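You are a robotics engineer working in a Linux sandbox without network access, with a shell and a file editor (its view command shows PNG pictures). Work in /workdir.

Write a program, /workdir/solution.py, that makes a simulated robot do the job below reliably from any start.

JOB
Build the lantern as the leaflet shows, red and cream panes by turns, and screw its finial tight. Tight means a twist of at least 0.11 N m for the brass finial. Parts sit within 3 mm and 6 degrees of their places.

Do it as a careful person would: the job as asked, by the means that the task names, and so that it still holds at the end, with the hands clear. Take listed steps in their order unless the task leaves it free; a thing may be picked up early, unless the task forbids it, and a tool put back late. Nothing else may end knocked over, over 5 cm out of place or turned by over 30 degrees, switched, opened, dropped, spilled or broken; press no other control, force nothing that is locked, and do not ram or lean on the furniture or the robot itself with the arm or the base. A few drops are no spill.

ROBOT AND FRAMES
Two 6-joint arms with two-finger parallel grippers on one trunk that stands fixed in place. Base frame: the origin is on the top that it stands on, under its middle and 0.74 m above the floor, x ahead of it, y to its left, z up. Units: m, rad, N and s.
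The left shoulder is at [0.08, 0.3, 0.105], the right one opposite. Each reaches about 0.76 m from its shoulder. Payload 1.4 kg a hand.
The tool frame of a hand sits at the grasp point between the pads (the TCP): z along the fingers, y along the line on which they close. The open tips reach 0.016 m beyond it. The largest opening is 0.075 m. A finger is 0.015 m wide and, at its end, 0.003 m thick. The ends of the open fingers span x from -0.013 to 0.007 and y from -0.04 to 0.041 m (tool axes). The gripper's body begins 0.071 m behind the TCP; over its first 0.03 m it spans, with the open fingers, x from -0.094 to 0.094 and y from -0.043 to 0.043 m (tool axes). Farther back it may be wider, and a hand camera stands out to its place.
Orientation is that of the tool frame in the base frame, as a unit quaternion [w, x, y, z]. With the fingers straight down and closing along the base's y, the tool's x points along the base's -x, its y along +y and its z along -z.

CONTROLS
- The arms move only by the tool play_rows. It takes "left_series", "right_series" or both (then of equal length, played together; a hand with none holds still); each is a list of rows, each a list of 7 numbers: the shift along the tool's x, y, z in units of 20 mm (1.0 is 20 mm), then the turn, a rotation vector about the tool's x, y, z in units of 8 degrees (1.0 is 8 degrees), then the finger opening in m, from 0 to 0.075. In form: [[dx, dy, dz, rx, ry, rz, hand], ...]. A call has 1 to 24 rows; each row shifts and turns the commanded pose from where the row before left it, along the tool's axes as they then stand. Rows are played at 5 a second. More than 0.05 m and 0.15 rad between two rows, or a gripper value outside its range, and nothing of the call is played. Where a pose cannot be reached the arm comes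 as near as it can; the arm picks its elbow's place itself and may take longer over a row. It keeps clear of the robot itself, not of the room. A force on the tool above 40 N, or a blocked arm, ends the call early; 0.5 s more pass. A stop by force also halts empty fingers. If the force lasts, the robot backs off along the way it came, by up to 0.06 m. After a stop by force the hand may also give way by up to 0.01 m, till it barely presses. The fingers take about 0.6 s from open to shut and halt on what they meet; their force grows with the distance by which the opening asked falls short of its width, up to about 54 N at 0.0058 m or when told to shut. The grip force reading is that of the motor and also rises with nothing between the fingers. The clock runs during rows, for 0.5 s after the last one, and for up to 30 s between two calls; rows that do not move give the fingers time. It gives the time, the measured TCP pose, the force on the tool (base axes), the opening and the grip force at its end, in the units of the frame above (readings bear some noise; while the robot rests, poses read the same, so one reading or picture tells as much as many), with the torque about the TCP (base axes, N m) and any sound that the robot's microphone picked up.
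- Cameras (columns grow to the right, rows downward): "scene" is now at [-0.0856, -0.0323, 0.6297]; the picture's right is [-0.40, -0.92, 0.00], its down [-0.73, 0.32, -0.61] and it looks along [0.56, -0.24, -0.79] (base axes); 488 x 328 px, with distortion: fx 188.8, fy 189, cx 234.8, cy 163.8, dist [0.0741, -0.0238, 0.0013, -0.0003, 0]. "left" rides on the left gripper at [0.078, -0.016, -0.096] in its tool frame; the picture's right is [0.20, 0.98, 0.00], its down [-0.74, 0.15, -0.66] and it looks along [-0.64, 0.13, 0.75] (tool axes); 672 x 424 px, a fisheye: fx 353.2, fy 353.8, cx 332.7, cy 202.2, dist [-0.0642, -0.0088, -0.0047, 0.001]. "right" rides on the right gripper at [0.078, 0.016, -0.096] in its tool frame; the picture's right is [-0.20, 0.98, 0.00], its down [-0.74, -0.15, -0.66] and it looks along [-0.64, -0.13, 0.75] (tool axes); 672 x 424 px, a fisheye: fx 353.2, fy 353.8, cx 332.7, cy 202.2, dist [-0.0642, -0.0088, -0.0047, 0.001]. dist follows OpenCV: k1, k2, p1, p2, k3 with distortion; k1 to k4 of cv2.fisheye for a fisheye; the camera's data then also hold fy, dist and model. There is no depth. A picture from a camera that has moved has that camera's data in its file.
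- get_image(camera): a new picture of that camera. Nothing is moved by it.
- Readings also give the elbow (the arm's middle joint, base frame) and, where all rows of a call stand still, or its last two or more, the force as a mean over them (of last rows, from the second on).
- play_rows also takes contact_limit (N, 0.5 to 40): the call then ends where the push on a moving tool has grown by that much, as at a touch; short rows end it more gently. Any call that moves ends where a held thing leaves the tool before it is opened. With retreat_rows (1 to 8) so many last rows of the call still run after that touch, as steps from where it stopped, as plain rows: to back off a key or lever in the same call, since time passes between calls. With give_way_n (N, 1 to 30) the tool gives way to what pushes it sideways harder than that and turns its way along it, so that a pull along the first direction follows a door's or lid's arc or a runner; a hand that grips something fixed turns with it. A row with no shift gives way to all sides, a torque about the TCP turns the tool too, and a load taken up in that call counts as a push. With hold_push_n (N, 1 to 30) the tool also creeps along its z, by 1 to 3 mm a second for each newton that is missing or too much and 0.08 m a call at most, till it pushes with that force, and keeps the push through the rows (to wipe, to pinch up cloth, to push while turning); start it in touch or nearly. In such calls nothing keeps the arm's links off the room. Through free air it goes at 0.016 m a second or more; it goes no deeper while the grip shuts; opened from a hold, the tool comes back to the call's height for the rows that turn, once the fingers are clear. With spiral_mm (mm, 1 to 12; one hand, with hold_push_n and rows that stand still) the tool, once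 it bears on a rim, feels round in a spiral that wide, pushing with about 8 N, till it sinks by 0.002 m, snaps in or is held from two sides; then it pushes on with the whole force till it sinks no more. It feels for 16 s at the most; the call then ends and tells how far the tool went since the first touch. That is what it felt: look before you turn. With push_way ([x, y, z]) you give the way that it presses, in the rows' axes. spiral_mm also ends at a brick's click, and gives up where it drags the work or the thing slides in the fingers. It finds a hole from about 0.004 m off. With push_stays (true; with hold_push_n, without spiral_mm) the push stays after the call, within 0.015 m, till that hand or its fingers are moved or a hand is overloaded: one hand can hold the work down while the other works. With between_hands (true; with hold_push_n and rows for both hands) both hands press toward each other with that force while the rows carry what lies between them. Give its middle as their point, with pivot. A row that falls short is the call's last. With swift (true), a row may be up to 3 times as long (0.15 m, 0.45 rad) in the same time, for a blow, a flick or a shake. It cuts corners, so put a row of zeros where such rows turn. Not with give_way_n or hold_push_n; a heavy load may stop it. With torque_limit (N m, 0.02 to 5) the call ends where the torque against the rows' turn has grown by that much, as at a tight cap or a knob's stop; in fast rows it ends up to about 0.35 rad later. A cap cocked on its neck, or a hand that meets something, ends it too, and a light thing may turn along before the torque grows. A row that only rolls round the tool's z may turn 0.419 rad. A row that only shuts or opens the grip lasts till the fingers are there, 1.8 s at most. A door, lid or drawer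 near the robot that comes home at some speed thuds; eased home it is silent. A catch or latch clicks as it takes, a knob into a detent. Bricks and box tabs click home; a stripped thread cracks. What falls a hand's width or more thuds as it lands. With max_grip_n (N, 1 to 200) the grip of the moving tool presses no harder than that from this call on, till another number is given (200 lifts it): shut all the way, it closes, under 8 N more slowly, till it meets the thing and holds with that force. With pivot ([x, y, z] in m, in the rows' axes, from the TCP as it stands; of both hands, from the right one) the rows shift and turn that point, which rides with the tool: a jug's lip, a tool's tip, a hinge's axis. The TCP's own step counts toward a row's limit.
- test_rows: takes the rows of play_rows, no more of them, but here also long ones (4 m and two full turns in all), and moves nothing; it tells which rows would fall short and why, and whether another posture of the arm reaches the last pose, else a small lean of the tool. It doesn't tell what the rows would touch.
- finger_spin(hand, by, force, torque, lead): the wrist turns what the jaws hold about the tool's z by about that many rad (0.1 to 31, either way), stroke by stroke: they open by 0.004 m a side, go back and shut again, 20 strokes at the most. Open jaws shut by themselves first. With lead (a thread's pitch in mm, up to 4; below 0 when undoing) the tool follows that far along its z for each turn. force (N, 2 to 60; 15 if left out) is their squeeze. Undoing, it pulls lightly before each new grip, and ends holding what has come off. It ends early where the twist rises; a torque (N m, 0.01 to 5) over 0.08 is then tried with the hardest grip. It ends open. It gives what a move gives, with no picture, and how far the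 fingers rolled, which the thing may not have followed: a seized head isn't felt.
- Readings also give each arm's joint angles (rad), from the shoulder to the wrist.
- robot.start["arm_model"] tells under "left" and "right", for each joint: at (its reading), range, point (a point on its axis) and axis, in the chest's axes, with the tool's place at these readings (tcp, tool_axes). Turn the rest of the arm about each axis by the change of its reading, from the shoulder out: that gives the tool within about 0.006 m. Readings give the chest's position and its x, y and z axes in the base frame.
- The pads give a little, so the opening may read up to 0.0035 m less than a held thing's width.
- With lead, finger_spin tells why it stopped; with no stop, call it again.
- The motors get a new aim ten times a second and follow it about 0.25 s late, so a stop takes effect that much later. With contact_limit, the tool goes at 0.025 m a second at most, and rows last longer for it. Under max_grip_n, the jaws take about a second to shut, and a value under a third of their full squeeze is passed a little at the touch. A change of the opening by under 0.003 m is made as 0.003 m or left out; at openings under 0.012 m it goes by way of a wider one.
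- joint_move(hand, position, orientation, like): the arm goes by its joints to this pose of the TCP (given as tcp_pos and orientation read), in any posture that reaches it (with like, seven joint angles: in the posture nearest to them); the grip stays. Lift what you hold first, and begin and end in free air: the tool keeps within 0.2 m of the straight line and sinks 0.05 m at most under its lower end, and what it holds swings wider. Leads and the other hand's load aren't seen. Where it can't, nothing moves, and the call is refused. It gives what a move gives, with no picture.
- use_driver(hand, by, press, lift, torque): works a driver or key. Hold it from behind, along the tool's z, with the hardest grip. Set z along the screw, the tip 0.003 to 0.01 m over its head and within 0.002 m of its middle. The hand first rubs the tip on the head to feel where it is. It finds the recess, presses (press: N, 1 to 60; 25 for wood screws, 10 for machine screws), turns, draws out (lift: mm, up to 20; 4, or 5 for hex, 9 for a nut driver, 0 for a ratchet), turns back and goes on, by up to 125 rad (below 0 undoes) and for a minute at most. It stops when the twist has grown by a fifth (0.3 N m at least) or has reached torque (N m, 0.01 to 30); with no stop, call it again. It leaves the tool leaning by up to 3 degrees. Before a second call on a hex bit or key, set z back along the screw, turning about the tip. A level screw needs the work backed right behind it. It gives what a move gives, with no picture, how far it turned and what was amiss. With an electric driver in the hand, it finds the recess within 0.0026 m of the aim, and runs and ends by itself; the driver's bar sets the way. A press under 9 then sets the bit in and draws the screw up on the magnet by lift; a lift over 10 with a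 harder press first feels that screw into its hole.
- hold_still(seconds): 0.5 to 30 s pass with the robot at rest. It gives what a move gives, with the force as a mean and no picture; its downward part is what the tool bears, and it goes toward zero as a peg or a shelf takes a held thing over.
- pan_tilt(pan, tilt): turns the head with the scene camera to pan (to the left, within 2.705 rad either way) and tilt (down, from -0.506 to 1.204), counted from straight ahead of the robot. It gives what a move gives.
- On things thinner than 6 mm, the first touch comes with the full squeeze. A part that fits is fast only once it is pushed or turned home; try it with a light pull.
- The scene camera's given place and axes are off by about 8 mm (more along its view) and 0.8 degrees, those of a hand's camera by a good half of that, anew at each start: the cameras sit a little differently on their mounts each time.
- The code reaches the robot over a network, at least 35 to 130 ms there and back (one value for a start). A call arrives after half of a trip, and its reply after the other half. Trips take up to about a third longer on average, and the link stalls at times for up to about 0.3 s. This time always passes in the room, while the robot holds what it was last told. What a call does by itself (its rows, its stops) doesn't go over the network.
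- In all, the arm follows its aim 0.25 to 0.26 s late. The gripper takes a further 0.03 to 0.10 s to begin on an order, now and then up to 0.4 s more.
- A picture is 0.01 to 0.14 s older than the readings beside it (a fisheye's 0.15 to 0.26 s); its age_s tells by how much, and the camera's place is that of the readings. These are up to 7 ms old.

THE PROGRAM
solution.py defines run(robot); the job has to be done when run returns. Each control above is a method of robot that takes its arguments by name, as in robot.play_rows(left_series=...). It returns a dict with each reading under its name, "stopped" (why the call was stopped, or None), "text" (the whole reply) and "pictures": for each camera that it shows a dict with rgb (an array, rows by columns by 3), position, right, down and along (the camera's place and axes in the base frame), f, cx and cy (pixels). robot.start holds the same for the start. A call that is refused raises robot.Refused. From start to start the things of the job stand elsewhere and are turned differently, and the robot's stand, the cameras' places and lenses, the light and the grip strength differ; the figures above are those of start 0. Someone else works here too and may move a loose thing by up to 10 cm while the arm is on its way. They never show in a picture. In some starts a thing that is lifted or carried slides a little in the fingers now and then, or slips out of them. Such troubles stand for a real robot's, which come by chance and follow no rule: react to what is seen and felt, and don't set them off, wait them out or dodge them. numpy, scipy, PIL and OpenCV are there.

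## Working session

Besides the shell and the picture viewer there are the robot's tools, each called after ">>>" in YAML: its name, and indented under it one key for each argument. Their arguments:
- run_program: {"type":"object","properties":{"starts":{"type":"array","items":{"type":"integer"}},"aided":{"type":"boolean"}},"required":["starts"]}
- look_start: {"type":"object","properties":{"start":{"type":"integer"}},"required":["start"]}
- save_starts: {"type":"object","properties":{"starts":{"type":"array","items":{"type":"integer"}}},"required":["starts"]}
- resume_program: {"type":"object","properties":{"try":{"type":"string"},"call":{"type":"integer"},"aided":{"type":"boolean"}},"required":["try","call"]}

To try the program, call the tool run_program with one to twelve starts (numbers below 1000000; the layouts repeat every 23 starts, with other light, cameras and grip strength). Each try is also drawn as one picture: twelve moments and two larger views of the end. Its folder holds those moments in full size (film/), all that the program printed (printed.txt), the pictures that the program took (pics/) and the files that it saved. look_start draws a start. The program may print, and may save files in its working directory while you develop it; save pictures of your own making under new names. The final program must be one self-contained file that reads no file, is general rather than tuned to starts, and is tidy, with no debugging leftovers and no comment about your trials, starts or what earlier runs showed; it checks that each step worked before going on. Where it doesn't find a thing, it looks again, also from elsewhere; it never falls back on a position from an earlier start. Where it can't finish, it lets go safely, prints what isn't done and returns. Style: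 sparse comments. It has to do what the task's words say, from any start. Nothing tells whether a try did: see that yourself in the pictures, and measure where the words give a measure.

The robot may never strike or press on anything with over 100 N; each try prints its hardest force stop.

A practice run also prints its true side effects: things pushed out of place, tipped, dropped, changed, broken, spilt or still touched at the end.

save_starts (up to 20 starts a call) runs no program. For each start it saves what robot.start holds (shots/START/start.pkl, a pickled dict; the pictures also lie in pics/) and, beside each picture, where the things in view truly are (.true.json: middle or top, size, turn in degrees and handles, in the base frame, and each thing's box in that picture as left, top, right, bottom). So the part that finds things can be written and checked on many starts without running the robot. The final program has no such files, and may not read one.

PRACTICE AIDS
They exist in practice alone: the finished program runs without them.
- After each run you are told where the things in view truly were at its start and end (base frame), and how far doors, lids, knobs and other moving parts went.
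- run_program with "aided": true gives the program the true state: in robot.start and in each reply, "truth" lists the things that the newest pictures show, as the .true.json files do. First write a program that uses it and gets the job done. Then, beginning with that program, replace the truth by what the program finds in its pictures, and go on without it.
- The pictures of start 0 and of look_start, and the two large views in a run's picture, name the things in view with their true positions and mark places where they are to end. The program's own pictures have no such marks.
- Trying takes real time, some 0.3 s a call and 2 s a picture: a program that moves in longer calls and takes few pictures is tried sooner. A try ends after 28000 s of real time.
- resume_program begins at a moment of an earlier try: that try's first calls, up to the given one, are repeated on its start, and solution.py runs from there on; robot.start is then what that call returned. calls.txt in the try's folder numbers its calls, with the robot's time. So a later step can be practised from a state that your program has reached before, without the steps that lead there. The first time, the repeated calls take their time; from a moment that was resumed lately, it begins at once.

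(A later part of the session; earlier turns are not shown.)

View /workdir/view/a.png

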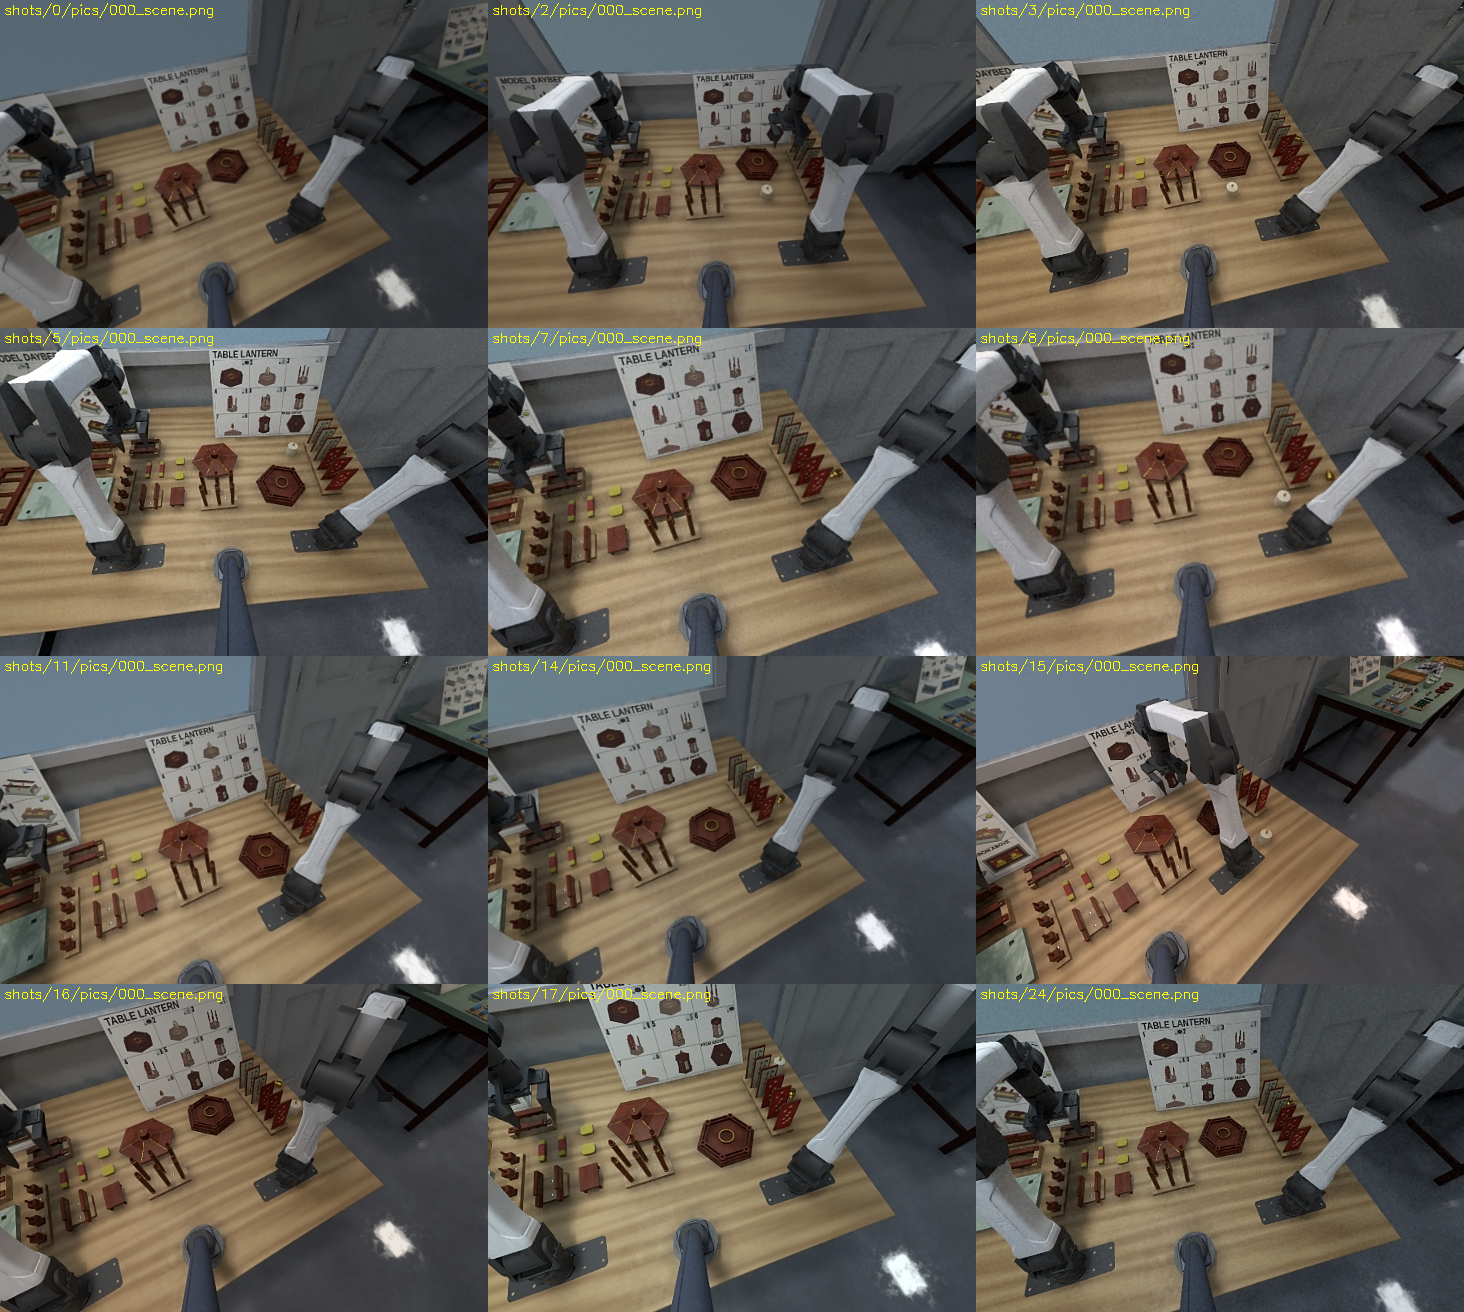

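View /workdir/view/b.png

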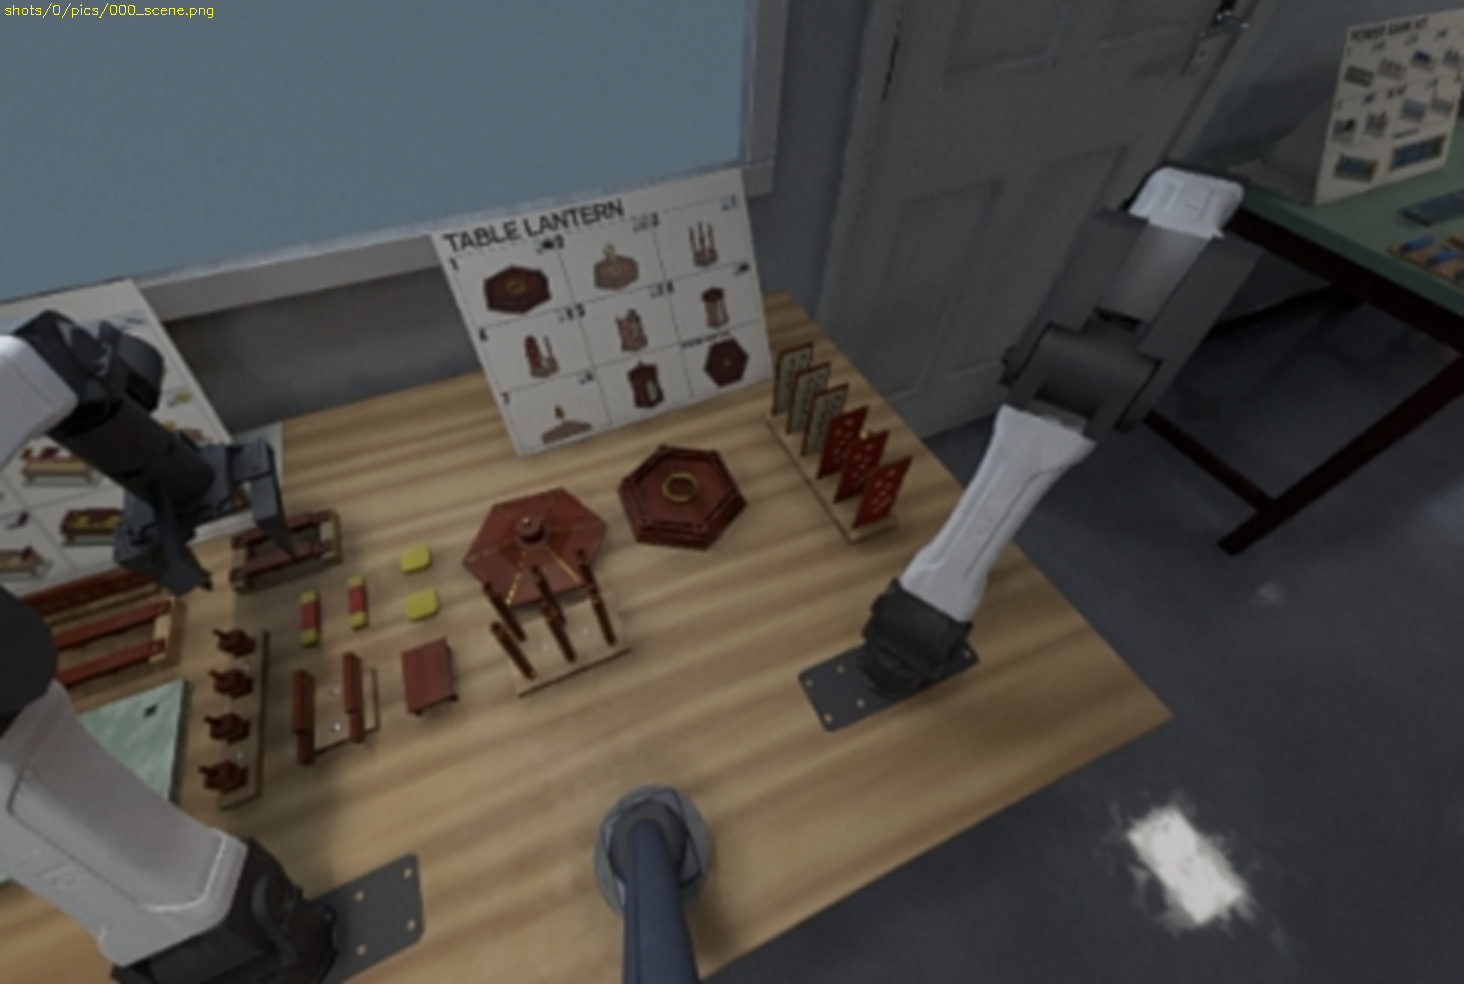

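```bash
cd /workdir; cat > solution.py <<'E'
import numpy as np, pickle, time
from scipy.spatial.transform import Rotation as Rot

def quat_R(q): return Rot.from_quat([q[1],q[2],q[3],q[0]]).as_matrix()
def R_quat(R):
    x,y,z,w=Rot.from_matrix(R).as_quat(); return [w,x,y,z]
DOWN=np.diag([-1.,1,-1])
def down(yaw=0,pitch=0):
    return Rot.from_euler('z',yaw,degrees=True).as_matrix()@Rot.from_euler('y',-pitch,degrees=True).as_matrix()@DOWN

class Arm:
    def __init__(s,robot,side):
        s.robot=robot; s.side=side; s.take(robot.start); s.w=0.075
    def take(s,r):
        s.r=r; s.p=np.array(r[s.side+'_tcp_pos']); s.R=quat_R(r[s.side+'_orientation'])
    def go(s,p,R,**kw):
        p=np.array(p,float)
        rv=Rot.from_matrix(s.R.T@R).as_rotvec()
        n=int(max(1,np.ceil(np.linalg.norm(p-s.p)/0.03),np.ceil(np.linalg.norm(rv)/0.13)))
        rows=[];Rk=s.R
        for k in range(n):
            rows.append([*(Rk.T@(p-s.p)/n/0.02),*(rv/n/np.radians(8)),s.w]); Rk=Rk@Rot.from_rotvec(rv/n).as_matrix()
        rows=[[float(x) for x in r] for r in rows]
        while rows:
            r=s.robot.play_rows(**{s.side+'_series':rows[:24]},**kw); rows=rows[24:]
        s.take(r)
        print('go',np.round(p,4),'err',np.round((s.p-p)*1000,1),np.round(np.degrees(Rot.from_matrix(s.R@R.T).as_rotvec()),2),r['stopped'],r['time_s'],list(r.get('pictures',{})))
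        return r

def run(robot):
    a=Arm(robot,'right')
    log=[]
    def shot(name):
        r=robot.get_image(camera='right')
        log.append((name,r))
        print(name,r.keys())
    r=a.go(a.p+[0,0,0.13],a.R)
    print(r['text'])
    a.go([0.40,-0.2,0.26],down(0,20))
    a.go([0.50,-0.2,0.22],down(0,25)); shot('leaf')
    print(log[-1][1]['text'])
    a.go([0.52,-0.17,0.20],down(0,15)); shot('leaf')
    a.go([0.52,-0.26,0.20],down(0,15)); shot('leaf')
    a.go([0.52,-0.22,0.12],down(0,15)); shot('leaf')
    a.go([0.40,-0.174,0.12],down(0,0)); shot('base')
    a.go([0.38,-0.174,0.07],down(0,0)); shot('base')
    a.go([0.33,-0.174,0.10],down(0,-35)); shot('base')
    a.go([0.33,-0.174,0.22],down(0,0))
    a.go([0.25,0.0,0.22],down(30,0)); shot('posts')
    a.go([0.22,0.0,0.18],down(30,0)); shot('posts')
    a.go([0.37,0.02,0.2],down(30,-20)); shot('roof')
    a.go([0.30,-0.3,0.22],down(0,0))
    a.go([0.28,-0.382,0.18],down(0,0)); shot('panes')
    a.go([0.34,-0.48,0.18],down(0,0)); shot('finial')
    a.go([0.34,-0.48,0.07],down(0,0)); shot('finial')
    a.go([0.34,-0.50,0.2],down(0,0))
    a.go([0.133,-0.46,0.12],down(-60,0)); shot('candle')
    pickle.dump(log,open('log.pkl','wb'))
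E
```

```text
(no output)
```

>>> run_program:
  starts: [0]
  aided: true

```text
start 0: the program ran to its end; ended at 29 s after 33 calls; force stops 0; side effects: none; picture: runs/004_start0/film.png
truly, at the start (base frame, m): lantern base middle [0.372, -0.174, 0.016], turned 179.0 degrees; electric candle middle [0.133, -0.448, 0.033], turned -54.0 degrees; lantern post middle [0.207, 0.069, 0.075], turned -90.0 degrees; red silk pane middle [0.227, -0.382, 0.069], turned -90.0 degrees; lantern post middle [0.207, 0.023, 0.075], turned -90.0 degrees; cream silk pane middle [0.362, -0.382, 0.069], turned -90.0 degrees; lantern post middle [0.207, -0.023, 0.075], turned -90.0 degrees; red silk pane middle [0.272, -0.382, 0.069], turned -90.0 degrees; lantern post middle [0.253, 0.069, 0.075], turned -90.0 degrees; cream silk pane middle [0.407, -0.382, 0.069], turned -90.0 degrees; lantern post middle [0.253, 0.023, 0.075], turned -90.0 degrees; red silk pane middle [0.317, -0.382, 0.069], turned -90.0 degrees; lantern post middle [0.253, -0.023, 0.075], turned -90.0 degrees; cream silk pane middle [0.452, -0.382, 0.069], turned -90.0 degrees; lantern roof middle [0.37, 0.024, 0.034], turned -95.0 degrees; brass finial middle [0.34, -0.464, 0.012], turned -85.0 degrees
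truly, at the end (base frame, m): lantern base middle [0.372, -0.174, 0.016], turned 179.0 degrees; electric candle middle [0.133, -0.448, 0.033], turned -54.0 degrees; lantern post middle [0.207, 0.069, 0.075], turned -90.0 degrees; red silk pane middle [0.227, -0.382, 0.069], turned -90.0 degrees; lantern post middle [0.207, 0.023, 0.075], turned -90.0 degrees; cream silk pane middle [0.362, -0.382, 0.069], turned -90.0 degrees; lantern post middle [0.207, -0.023, 0.075], turned -90.0 degrees; red silk pane middle [0.272, -0.382, 0.069], turned -90.0 degrees; lantern post middle [0.253, 0.069, 0.075], turned -90.0 degrees; cream silk pane middle [0.407, -0.382, 0.069], turned -90.0 degrees; lantern post middle [0.253, 0.023, 0.075], turned -90.0 degrees; red silk pane middle [0.314, -0.382, 0.069], turned -90.0 degrees; lantern post middle [0.253, -0.023, 0.075], turned -90.0 degrees; cream silk pane middle [0.452, -0.382, 0.069], turned -90.0 degrees; lantern roof middle [0.37, 0.024, 0.034], turned -95.0 degrees; brass finial middle [0.34, -0.464, 0.012], turned -85.0 degrees
0.105]
chest axes: [[1.0, 0.0, 0.0], [0.0, 1.0, 0.0], [0.0, 0.0, 1.0]]
head pan, tilt: [-0.41, 0.915]
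go [ 0.4  -0.2   0.26] err [-127.3 -269.1  -54.4] [-1.93 12.08  0.36] None 3.0 []
go [ 0.5  -0.2   0.22] err [21.4  8.1 13. ] [ 2.79 -5.99  0.15] None 6.1 []
leaf dict_keys(['stopped', 'text', 'taken', 'truth', 'pictures'])
taken
go [ 0.52 -0.17  0.2 ] err [  4.7 -21.4  32.2] [  2.76 -16.46  -0.68] None 7.0 []
leaf dict_keys(['stopped', 'text', 'taken', 'truth', 'pictures'])
go [ 0.52 -0.26  0.2 ] err [ 1.6 64.6 14.7] [  1.87 -12.9   -1.03] None 7.9 []
leaf dict_keys(['stopped', 'text', 'taken', 'truth', 'pictures'])
go [ 0.52 -0.22  0.12] err [-32.5 -12.1   6.5] [-1.81  4.21 -1.16] None 9.6 []
leaf dict_keys(['stopped', 'text', 'taken', 'truth', 'pictures'])
go [ 0.4   -0.174  0.12 ] err [ 10.7  -5.7 -10.8] [-0.11 -0.11  1.72] None 11.2 []
base dict_keys(['stopped', 'text', 'taken', 'truth', 'pictures'])
go [ 0.38  -0.174  0.07 ] err [-7.1  1.7  1.8] [-0.34  1.38 -0.34] None 12.5 []
base dict_keys(['stopped', 'text', 'taken', 'truth', 'pictures'])
go [ 0.33  -0.174  0.1  ] err [ 24.    5.4 -13.7] [  0.13 -20.29  -1.13] None 13.8 []
base dict_keys(['stopped', 'text', 'taken', 'truth', 'pictures'])
go [ 0.33  -0.174  0.22 ] err [  23.8    6.2 -132.9] [ 0.69 14.7  -0.92] None 14.7 []
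go [0.25 0.   0.22] err [  98.1 -154.2 -124. ] [ -2.45  13.16 -28.37] None 15.6 []
posts dict_keys(['stopped', 'text', 'taken', 'truth', 'pictures'])
go [0.22 0.   0.18] err [ 76.6 -92.2 -48.1] [ -0.45   8.34 -16.49] None 17.1 []
posts dict_keys(['stopped', 'text', 'taken', 'truth', 'pictures'])
go [0.37 0.02 0.2 ] err [ -73.3 -112.2  -68. ] [  7.04 -10.3  -17.06] None 18.1 []
roof dict_keys(['stopped', 'text', 'taken', 'truth', 'pictures'])
go [ 0.3  -0.3   0.22] err [ -4.6 164.  -70.3] [1.72 6.08 9.3 ] None 19.3 []
go [ 0.28  -0.382  0.18 ] err [ 11.6 153.2 -15.9] [0.8  3.9  5.73] None 20.7 []
panes dict_keys(['stopped', 'text', 'taken', 'truth', 'pictures'])
go [ 0.34 -0.48  0.18] err [-28.  110.7 -10.4] [0.23 1.26 2.41] None 22.6 []
finial dict_keys(['stopped', 'text', 'taken', 'truth', 'pictures'])
go [ 0.34 -0.48  0.07] err [-28.   71.4  59.3] [15.28  2.3  -1.95] None 24.5 []
finial dict_keys(['stopped', 'text', 'taken', 'truth', 'pictures'])
go [ 0.34 -0.5   0.2 ] err [ 36.1 -42.2 -31.9] [-15.18  -5.06   1.84] None 26.0 []
go [ 0.133 -0.46   0.12 ] err [ -5.6 -15.2  11.5] [-1.48  3.63  2.1 ] None 28.4 []
candle dict_keys(['stopped', 'text', 'taken', 'truth', 'pictures'])
```

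```bash
cd /workdir; ls runs/004_start0 runs/004_start0/pics; cat runs/004_start0/printed.txt | head -50; cut -c1-400 runs/004_start0/calls.txt | head -40
```

```text
runs/004_start0:
calls.txt
film
film.png
log.pkl
pics
printed.txt
solution.py

runs/004_start0/pics:
000_left.json
000_left.png
000_right.json
000_right.png
000_scene.json
000_scene.png
005_right.json
005_right.png
007_right.json
007_right.png
009_right.json
009_right.png
011_right.json
011_right.png
014_right.json
014_right.png
016_right.json
016_right.png
018_right.json
018_right.png
021_right.json
021_right.png
024_right.json
024_right.png
026_right.json
026_right.png
029_right.json
029_right.png
032_right.json
032_right.png
034_right.json
034_right.png
038_right.json
038_right.png
go [ 0.1866 -0.6301  0.2581] err [  0.2  -2.8 -85.2] [-1.73 -0.9  -0.22] None 1.0 []
time_s: 1.0
left_tcp_pos: [0.3967, 0.2934, 0.1129]
left_orientation: [-0.006, -0.004, 1.0, -0.007]
left_contact_force: [0.3, 0.5, -0.3]
left_torque: [0.01, 0.02, 0.03]
left_gripper_width: 0.0749
left_grip_force: 0.1
left_joint angles: [0.01, 0.436, 0.0, 1.34, 1.377, 1.557, 0.019]
left_elbow: [0.192, 0.299, 0.3441]
right_tcp_pos: [0.1868, -0.6329, 0.1729]
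right_orientation: [0.011, 0.012, 0.999, -0.034]
right_contact_force: [-2.3, 4.0, -2.2]
right_torque: [-0.04, -0.04, 0.0]
right_gripper_width: 0.0749
right_grip_force: 0.1
right_joint angles: [-1.093, 0.363, 0.0, 1.203, 1.508, 1.583, -1.068]
right_elbow: [0.1119, -0.401, 0.352]
right hand out of reach, approached as far as the arm can: row 2 (row 2: joint 4 at its end (1 is at the shoulder); short by 0.01 m and 0.0 rad)
right joints allow a turn about the tool's z of: [0.175, -0.873]
chest position: [0.0001, 0.0002, 0.105]
chest axes: [[1.0, 0.0, 0.0], [0.0, 1.0, 0.0], [0.0, 0.0, 1.0]]
head pan, tilt: [-0.41, 0.915]
go [ 0.4  -0.2   0.26] err [-127.3 -269.1  -54.4] [-1.93 12.08  0.36] None 3.0 []
go [ 0.5  -0.2   0.22] err [21.4  8.1 13. ] [ 2.79 -5.99  0.15] None 6.1 []
leaf dict_keys(['stopped', 'text', 'taken', 'truth', 'pictures'])
taken
go [ 0.52 -0.17  0.2 ] err [  4.7 -21.4  32.2] [  2.76 -16.46  -0.68] None 7.0 []
leaf dict_keys(['stopped', 'text', 'taken', 'truth', 'pictures'])
go [ 0.52 -0.26  0.2 ] err [ 1.6 64.6 14.7] [  1.87 -12.9   -1.03] None 7.9 []
leaf dict_keys(['stopped', 'text', 'taken', 'truth', 'pictures'])
go [ 0.52 -0.22  0.12] err [-32.5 -12.1   6.5] [-1.81  4.21 -1.16] None 9.6 []
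leaf dict_keys(['stopped', 'text', 'taken', 'truth', 'pictures'])
go [ 0.4   -0.174  0.12 ] err [ 10.7  -5.7 -10.8] [-0.11 -0.11  1.72] None 11.2 []
base dict_keys(['stopped', 'text', 'taken', 'truth', 'pictures'])
go [ 0.38  -0.174  0.07 ] err [-7.1  1.7  1.8] [-0.34  1.38 -0.34] None 12.5 []
base dict_keys(['stopped', 'text', 'taken', 'truth', 'pictures'])
go [ 0.33  -0.174  0.1  ] err [ 24.    5.4 -13.7] [  0.13 -20.29  -1.13] None 13.8 []
base dict_keys(['stopped', 'text', 'taken', 'truth', 'pictures'])
go [ 0.33  -0.174  0.22 ] err [  23.8    6.2 -132.9] [ 0.69 14.7  -0.92] None 14.7 []
go [0.25 0.   0.22] err [  98.1 -154.2 -124. ] [ -2.45  13.16 -28.37] None 15.6 []
posts dict_keys(['stopped', 'text', 'taken', 'truth', 'pictures'])
go [0.22 0.   0.18] err [ 76.6 -92.2 -48.1] [ -0.45   8.34 -16.49] None 17.1 []
posts dict_keys(['stopped', 'text', 'taken', 'truth', 'pictures'])
go [0.37 0.02 0.2 ] err [ -73.3 -112.2  -68. ] [  7.04 -10.3  -17.06] None 18.1 []
roof dict_keys(['stopped', 'text', 'taken', 'truth', 'pictures'])
go [ 0.3  -0.3   0.22] err [ -4.6 164.  -70.3] [1.72 6.08 9.3 ] None 19.3 []
go [ 0.28  -0.382  0.18 ] err [ 11.6 153.2 -15.9] [0.8  3.9  5.73] None 20.7 []
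panes dict_keys(['stopped', 'text', 'taken', 'truth', 'pictures'])
go [ 0.34 -0.48  0.18] err [-28.  110.7 -10.4] [0.23 1.26 2.41] None 22.6 []
1 1.0 s play_rows
2 3.0 s play_rows
3 6.1 s play_rows
4 6.2 s get_image
5 7.0 s play_rows
6 7.1 s get_image
7 7.9 s play_rows
8 8.2 s get_image
9 9.6 s play_rows
10 9.8 s get_image
11 11.2 s play_rows
12 11.3 s get_image
13 12.5 s play_rows
14 12.6 s get_image
15 13.8 s play_rows
16 13.9 s get_image
17 14.7 s play_rows
18 15.6 s play_rows
19 15.7 s get_image
20 17.1 s play_rows
21 17.3 s get_image
22 18.1 s play_rows
23 18.2 s get_image
24 19.3 s play_rows
25 20.7 s play_rows
26 20.8 s get_image
27 22.6 s play_rows
28 22.7 s get_image
29 24.5 s play_rows
30 24.6 s get_image
31 26.0 s play_rows
32 28.4 s play_rows
33 28.6 s get_image
```

View /workdir/runs/004_start0/film.png

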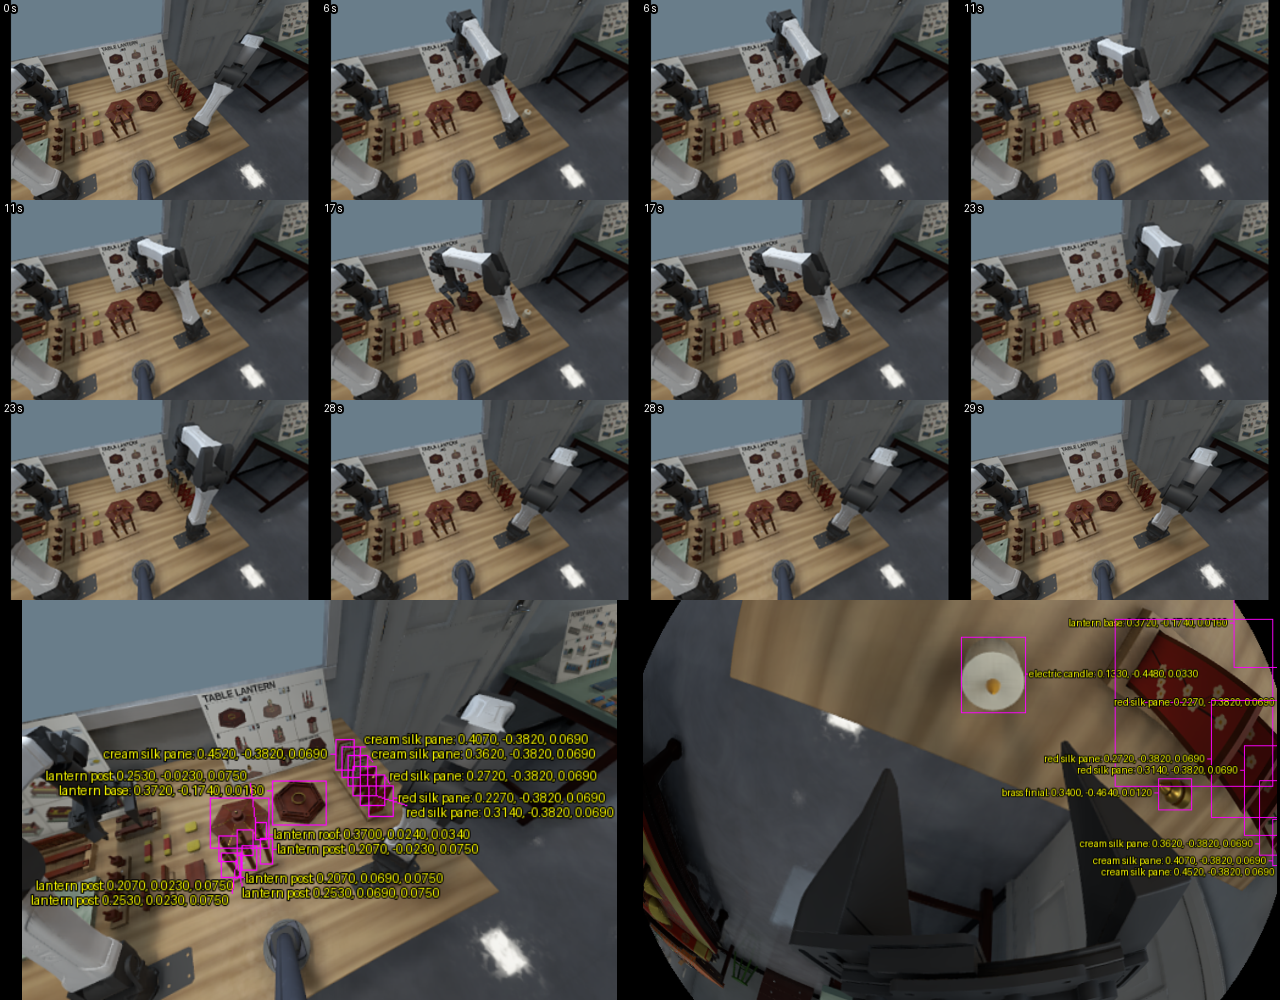

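```bash
cd /workdir; cat > tools/mont.py <<'E'
import sys, cv2, numpy as np
def mont(files, out, cols=2, scale=1.0, label=True, flip=False):
    ims=[]
    for f in files:
        im=cv2.imread(f) if isinstance(f,str) else f
        if flip: im=im[::-1,::-1].copy()
        im=cv2.resize(im,None,fx=scale,fy=scale,interpolation=cv2.INTER_CUBIC if scale>1 else cv2.INTER_AREA)
        if label and isinstance(f,str): cv2.putText(im,f[-34:],(4,14),0,0.45,(0,255,255),1)
        ims.append(im)
    h=max(i.shape[0] for i in ims); w=max(i.shape[1] for i in ims)
    rows=(len(ims)+cols-1)//cols
    M=np.zeros((rows*h,cols*w,3),np.uint8)
    for k,i in enumerate(ims):
        M[k//cols*h:k//cols*h+i.shape[0],k%cols*w:k%cols*w+i.shape[1]]=i
    cv2.imwrite(out,M)
if __name__=='__main__':
    s=float(sys.argv[3])
    mont(sys.argv[4:],sys.argv[1],int(sys.argv[2]),abs(s),flip=s<0)
E
P=runs/004_start0/pics; python3 tools/mont.py view/a.png 2 -1 $P/{005,007,009,011,014,016}_right.png;  python3 tools/mont.py view/b.png 2 -1 $P/{018,021,024,026,029,032,034,038}_right.png
```

```text
(no output)
```

View /workdir/view/a.png

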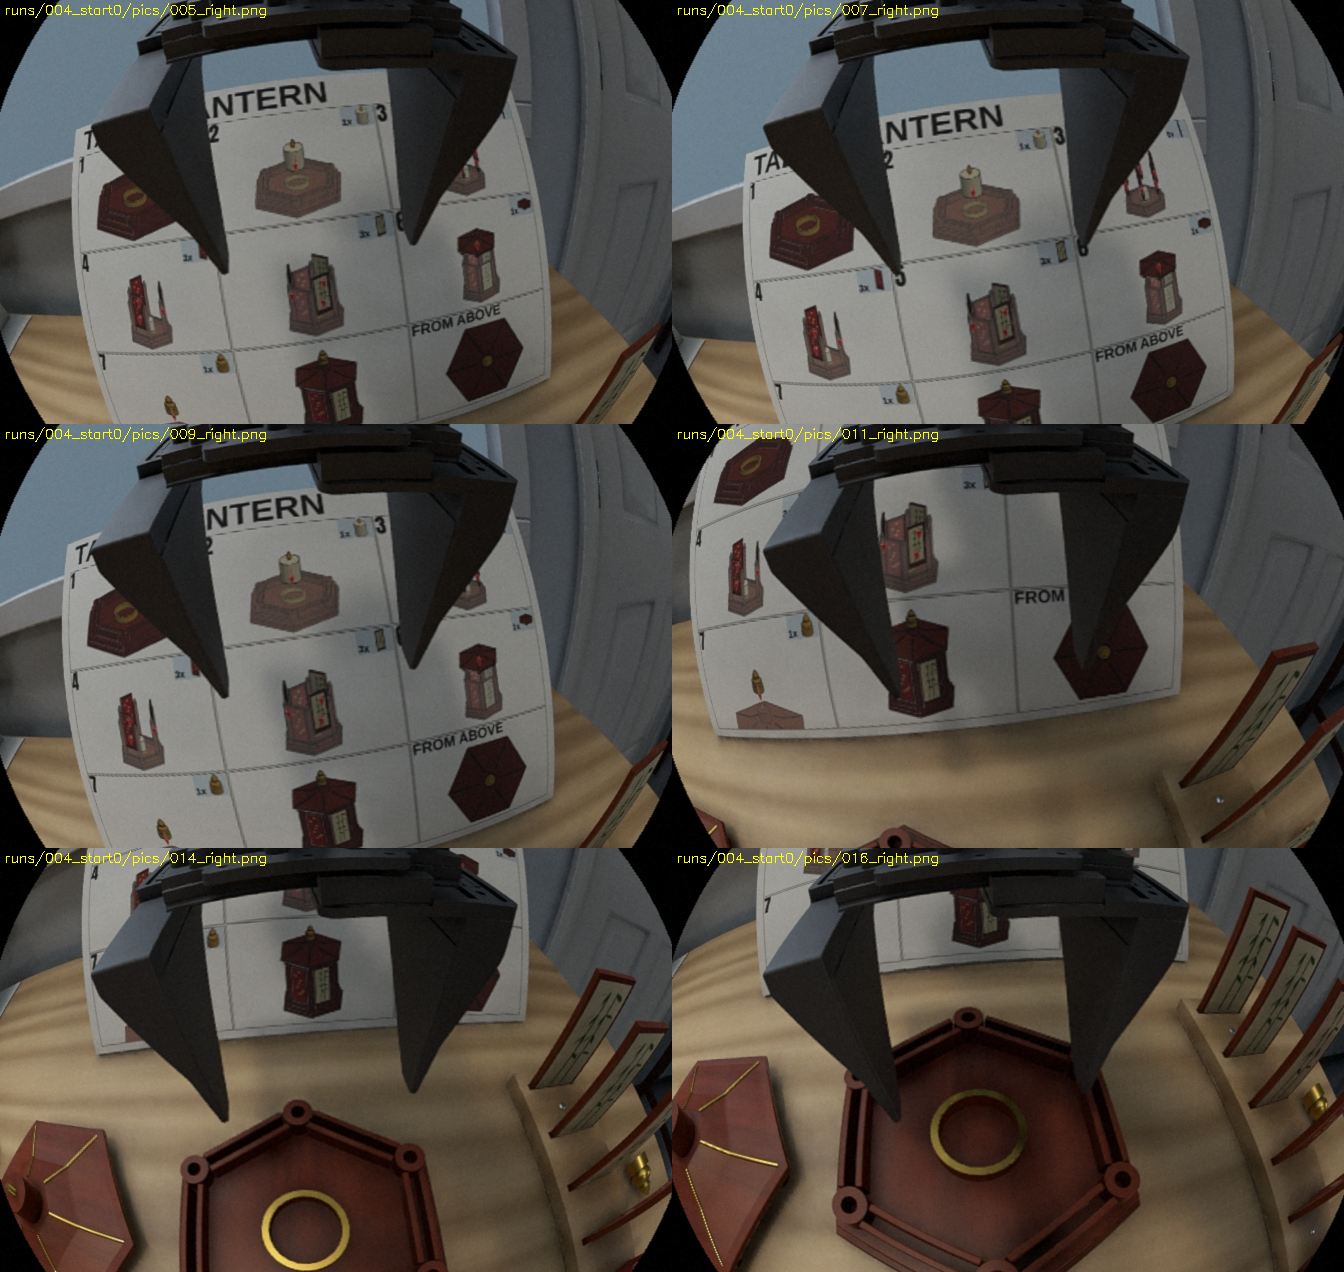

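View /workdir/view/b.png

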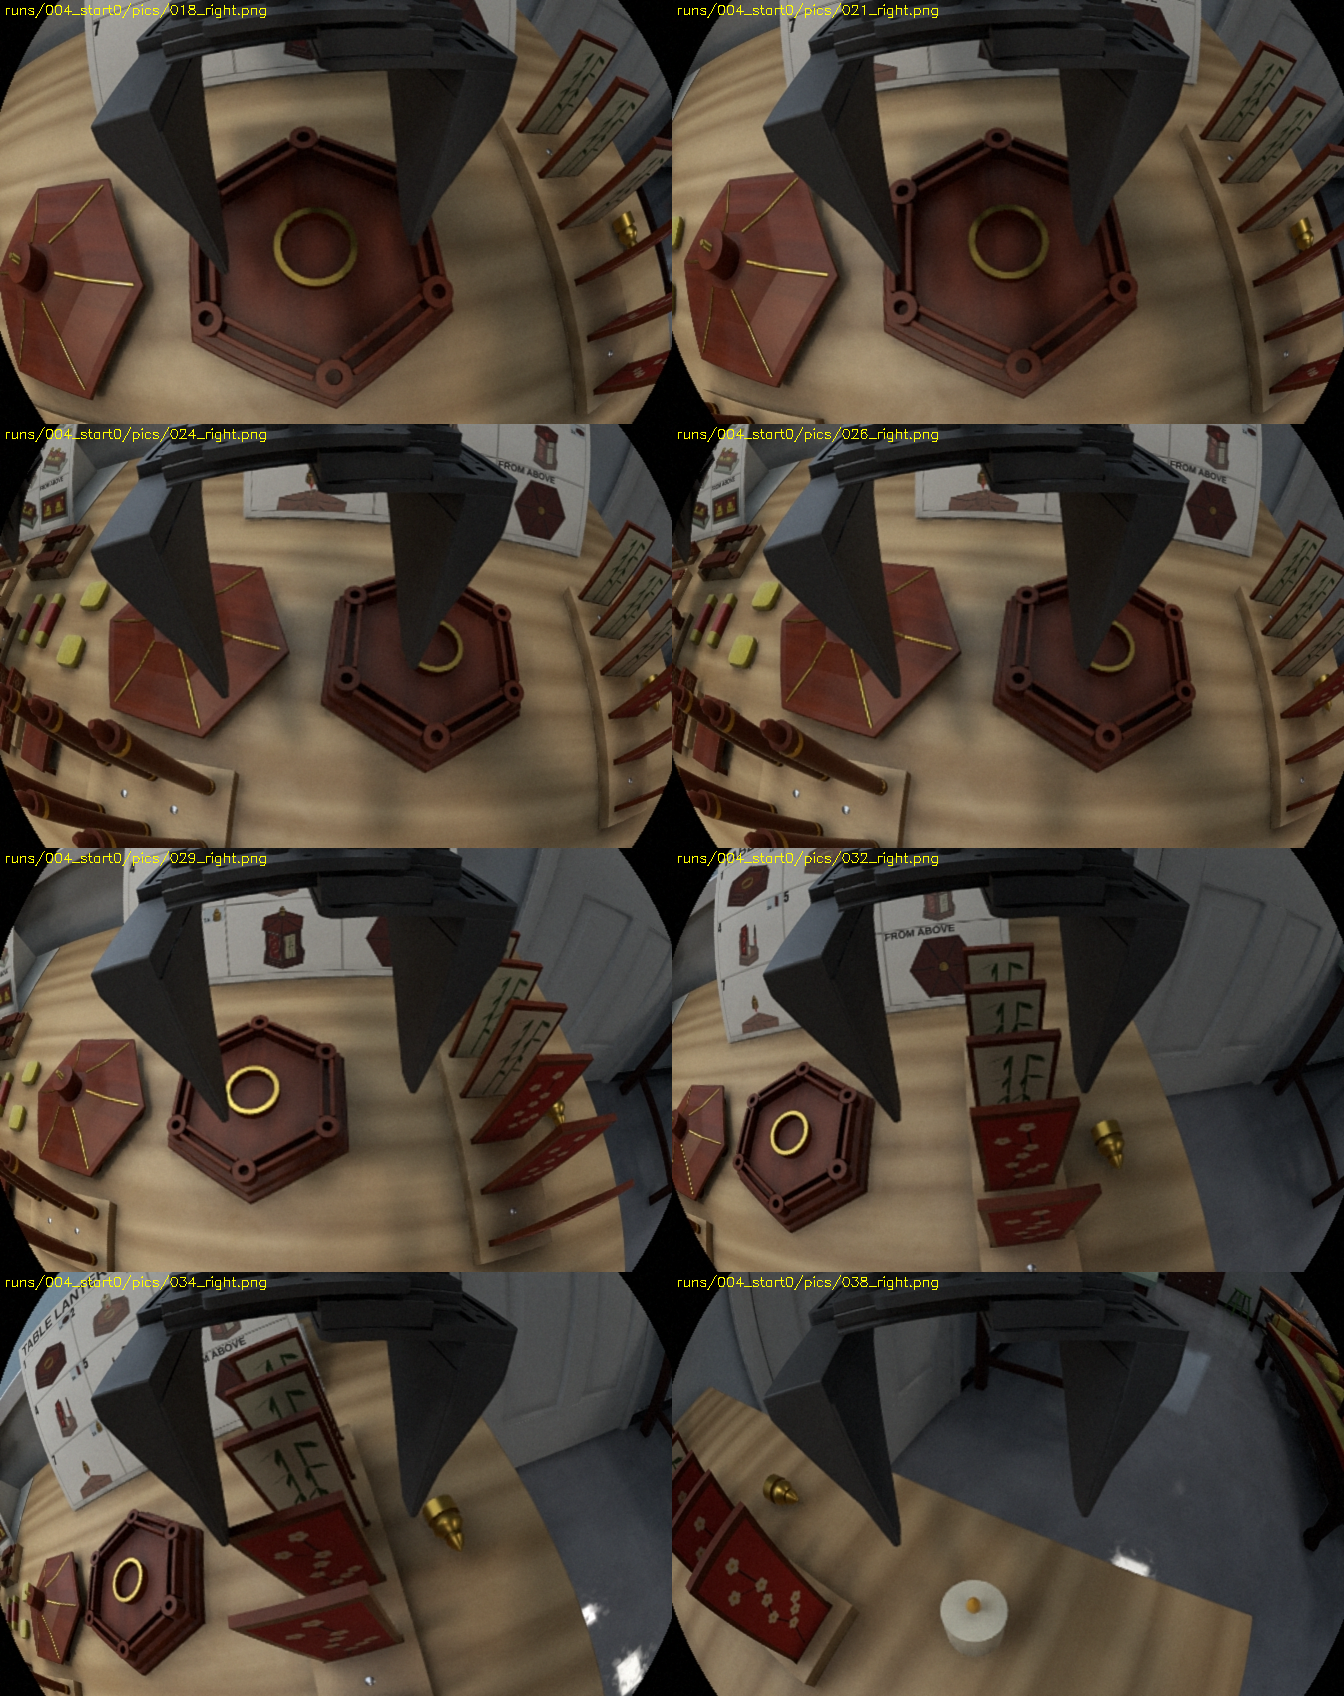

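```bash
cd /workdir; cat > tools/crop.py <<'E'
import sys, cv2, numpy as np
# crop.py out scale flip cols  file:x0,y0,x1,y1 ...   (coords in the flipped picture if flip)
from mont import mont
out=sys.argv[1]; s=float(sys.argv[2]); flip=int(sys.argv[3]); cols=int(sys.argv[4])
ims=[]
for a in sys.argv[5:]:
    f,b=a.split(':'); x0,y0,x1,y1=map(int,b.split(','))
    im=cv2.imread(f)
    if flip: im=im[::-1,::-1]
    im=im[y0:y1,x0:x1].astype(np.float32)
    im=np.clip((im/255*1.4),0,1)**0.75*255
    ims.append(im.astype(np.uint8))
mont(ims,out,cols,s)
E
P=runs/004_start0/pics; python3 tools/crop.py view/a.png 3 1 1 $P/007_right.png:60,100,570,424 $P/011_right.png:10,30,520,320
```

```text
(no output)
```

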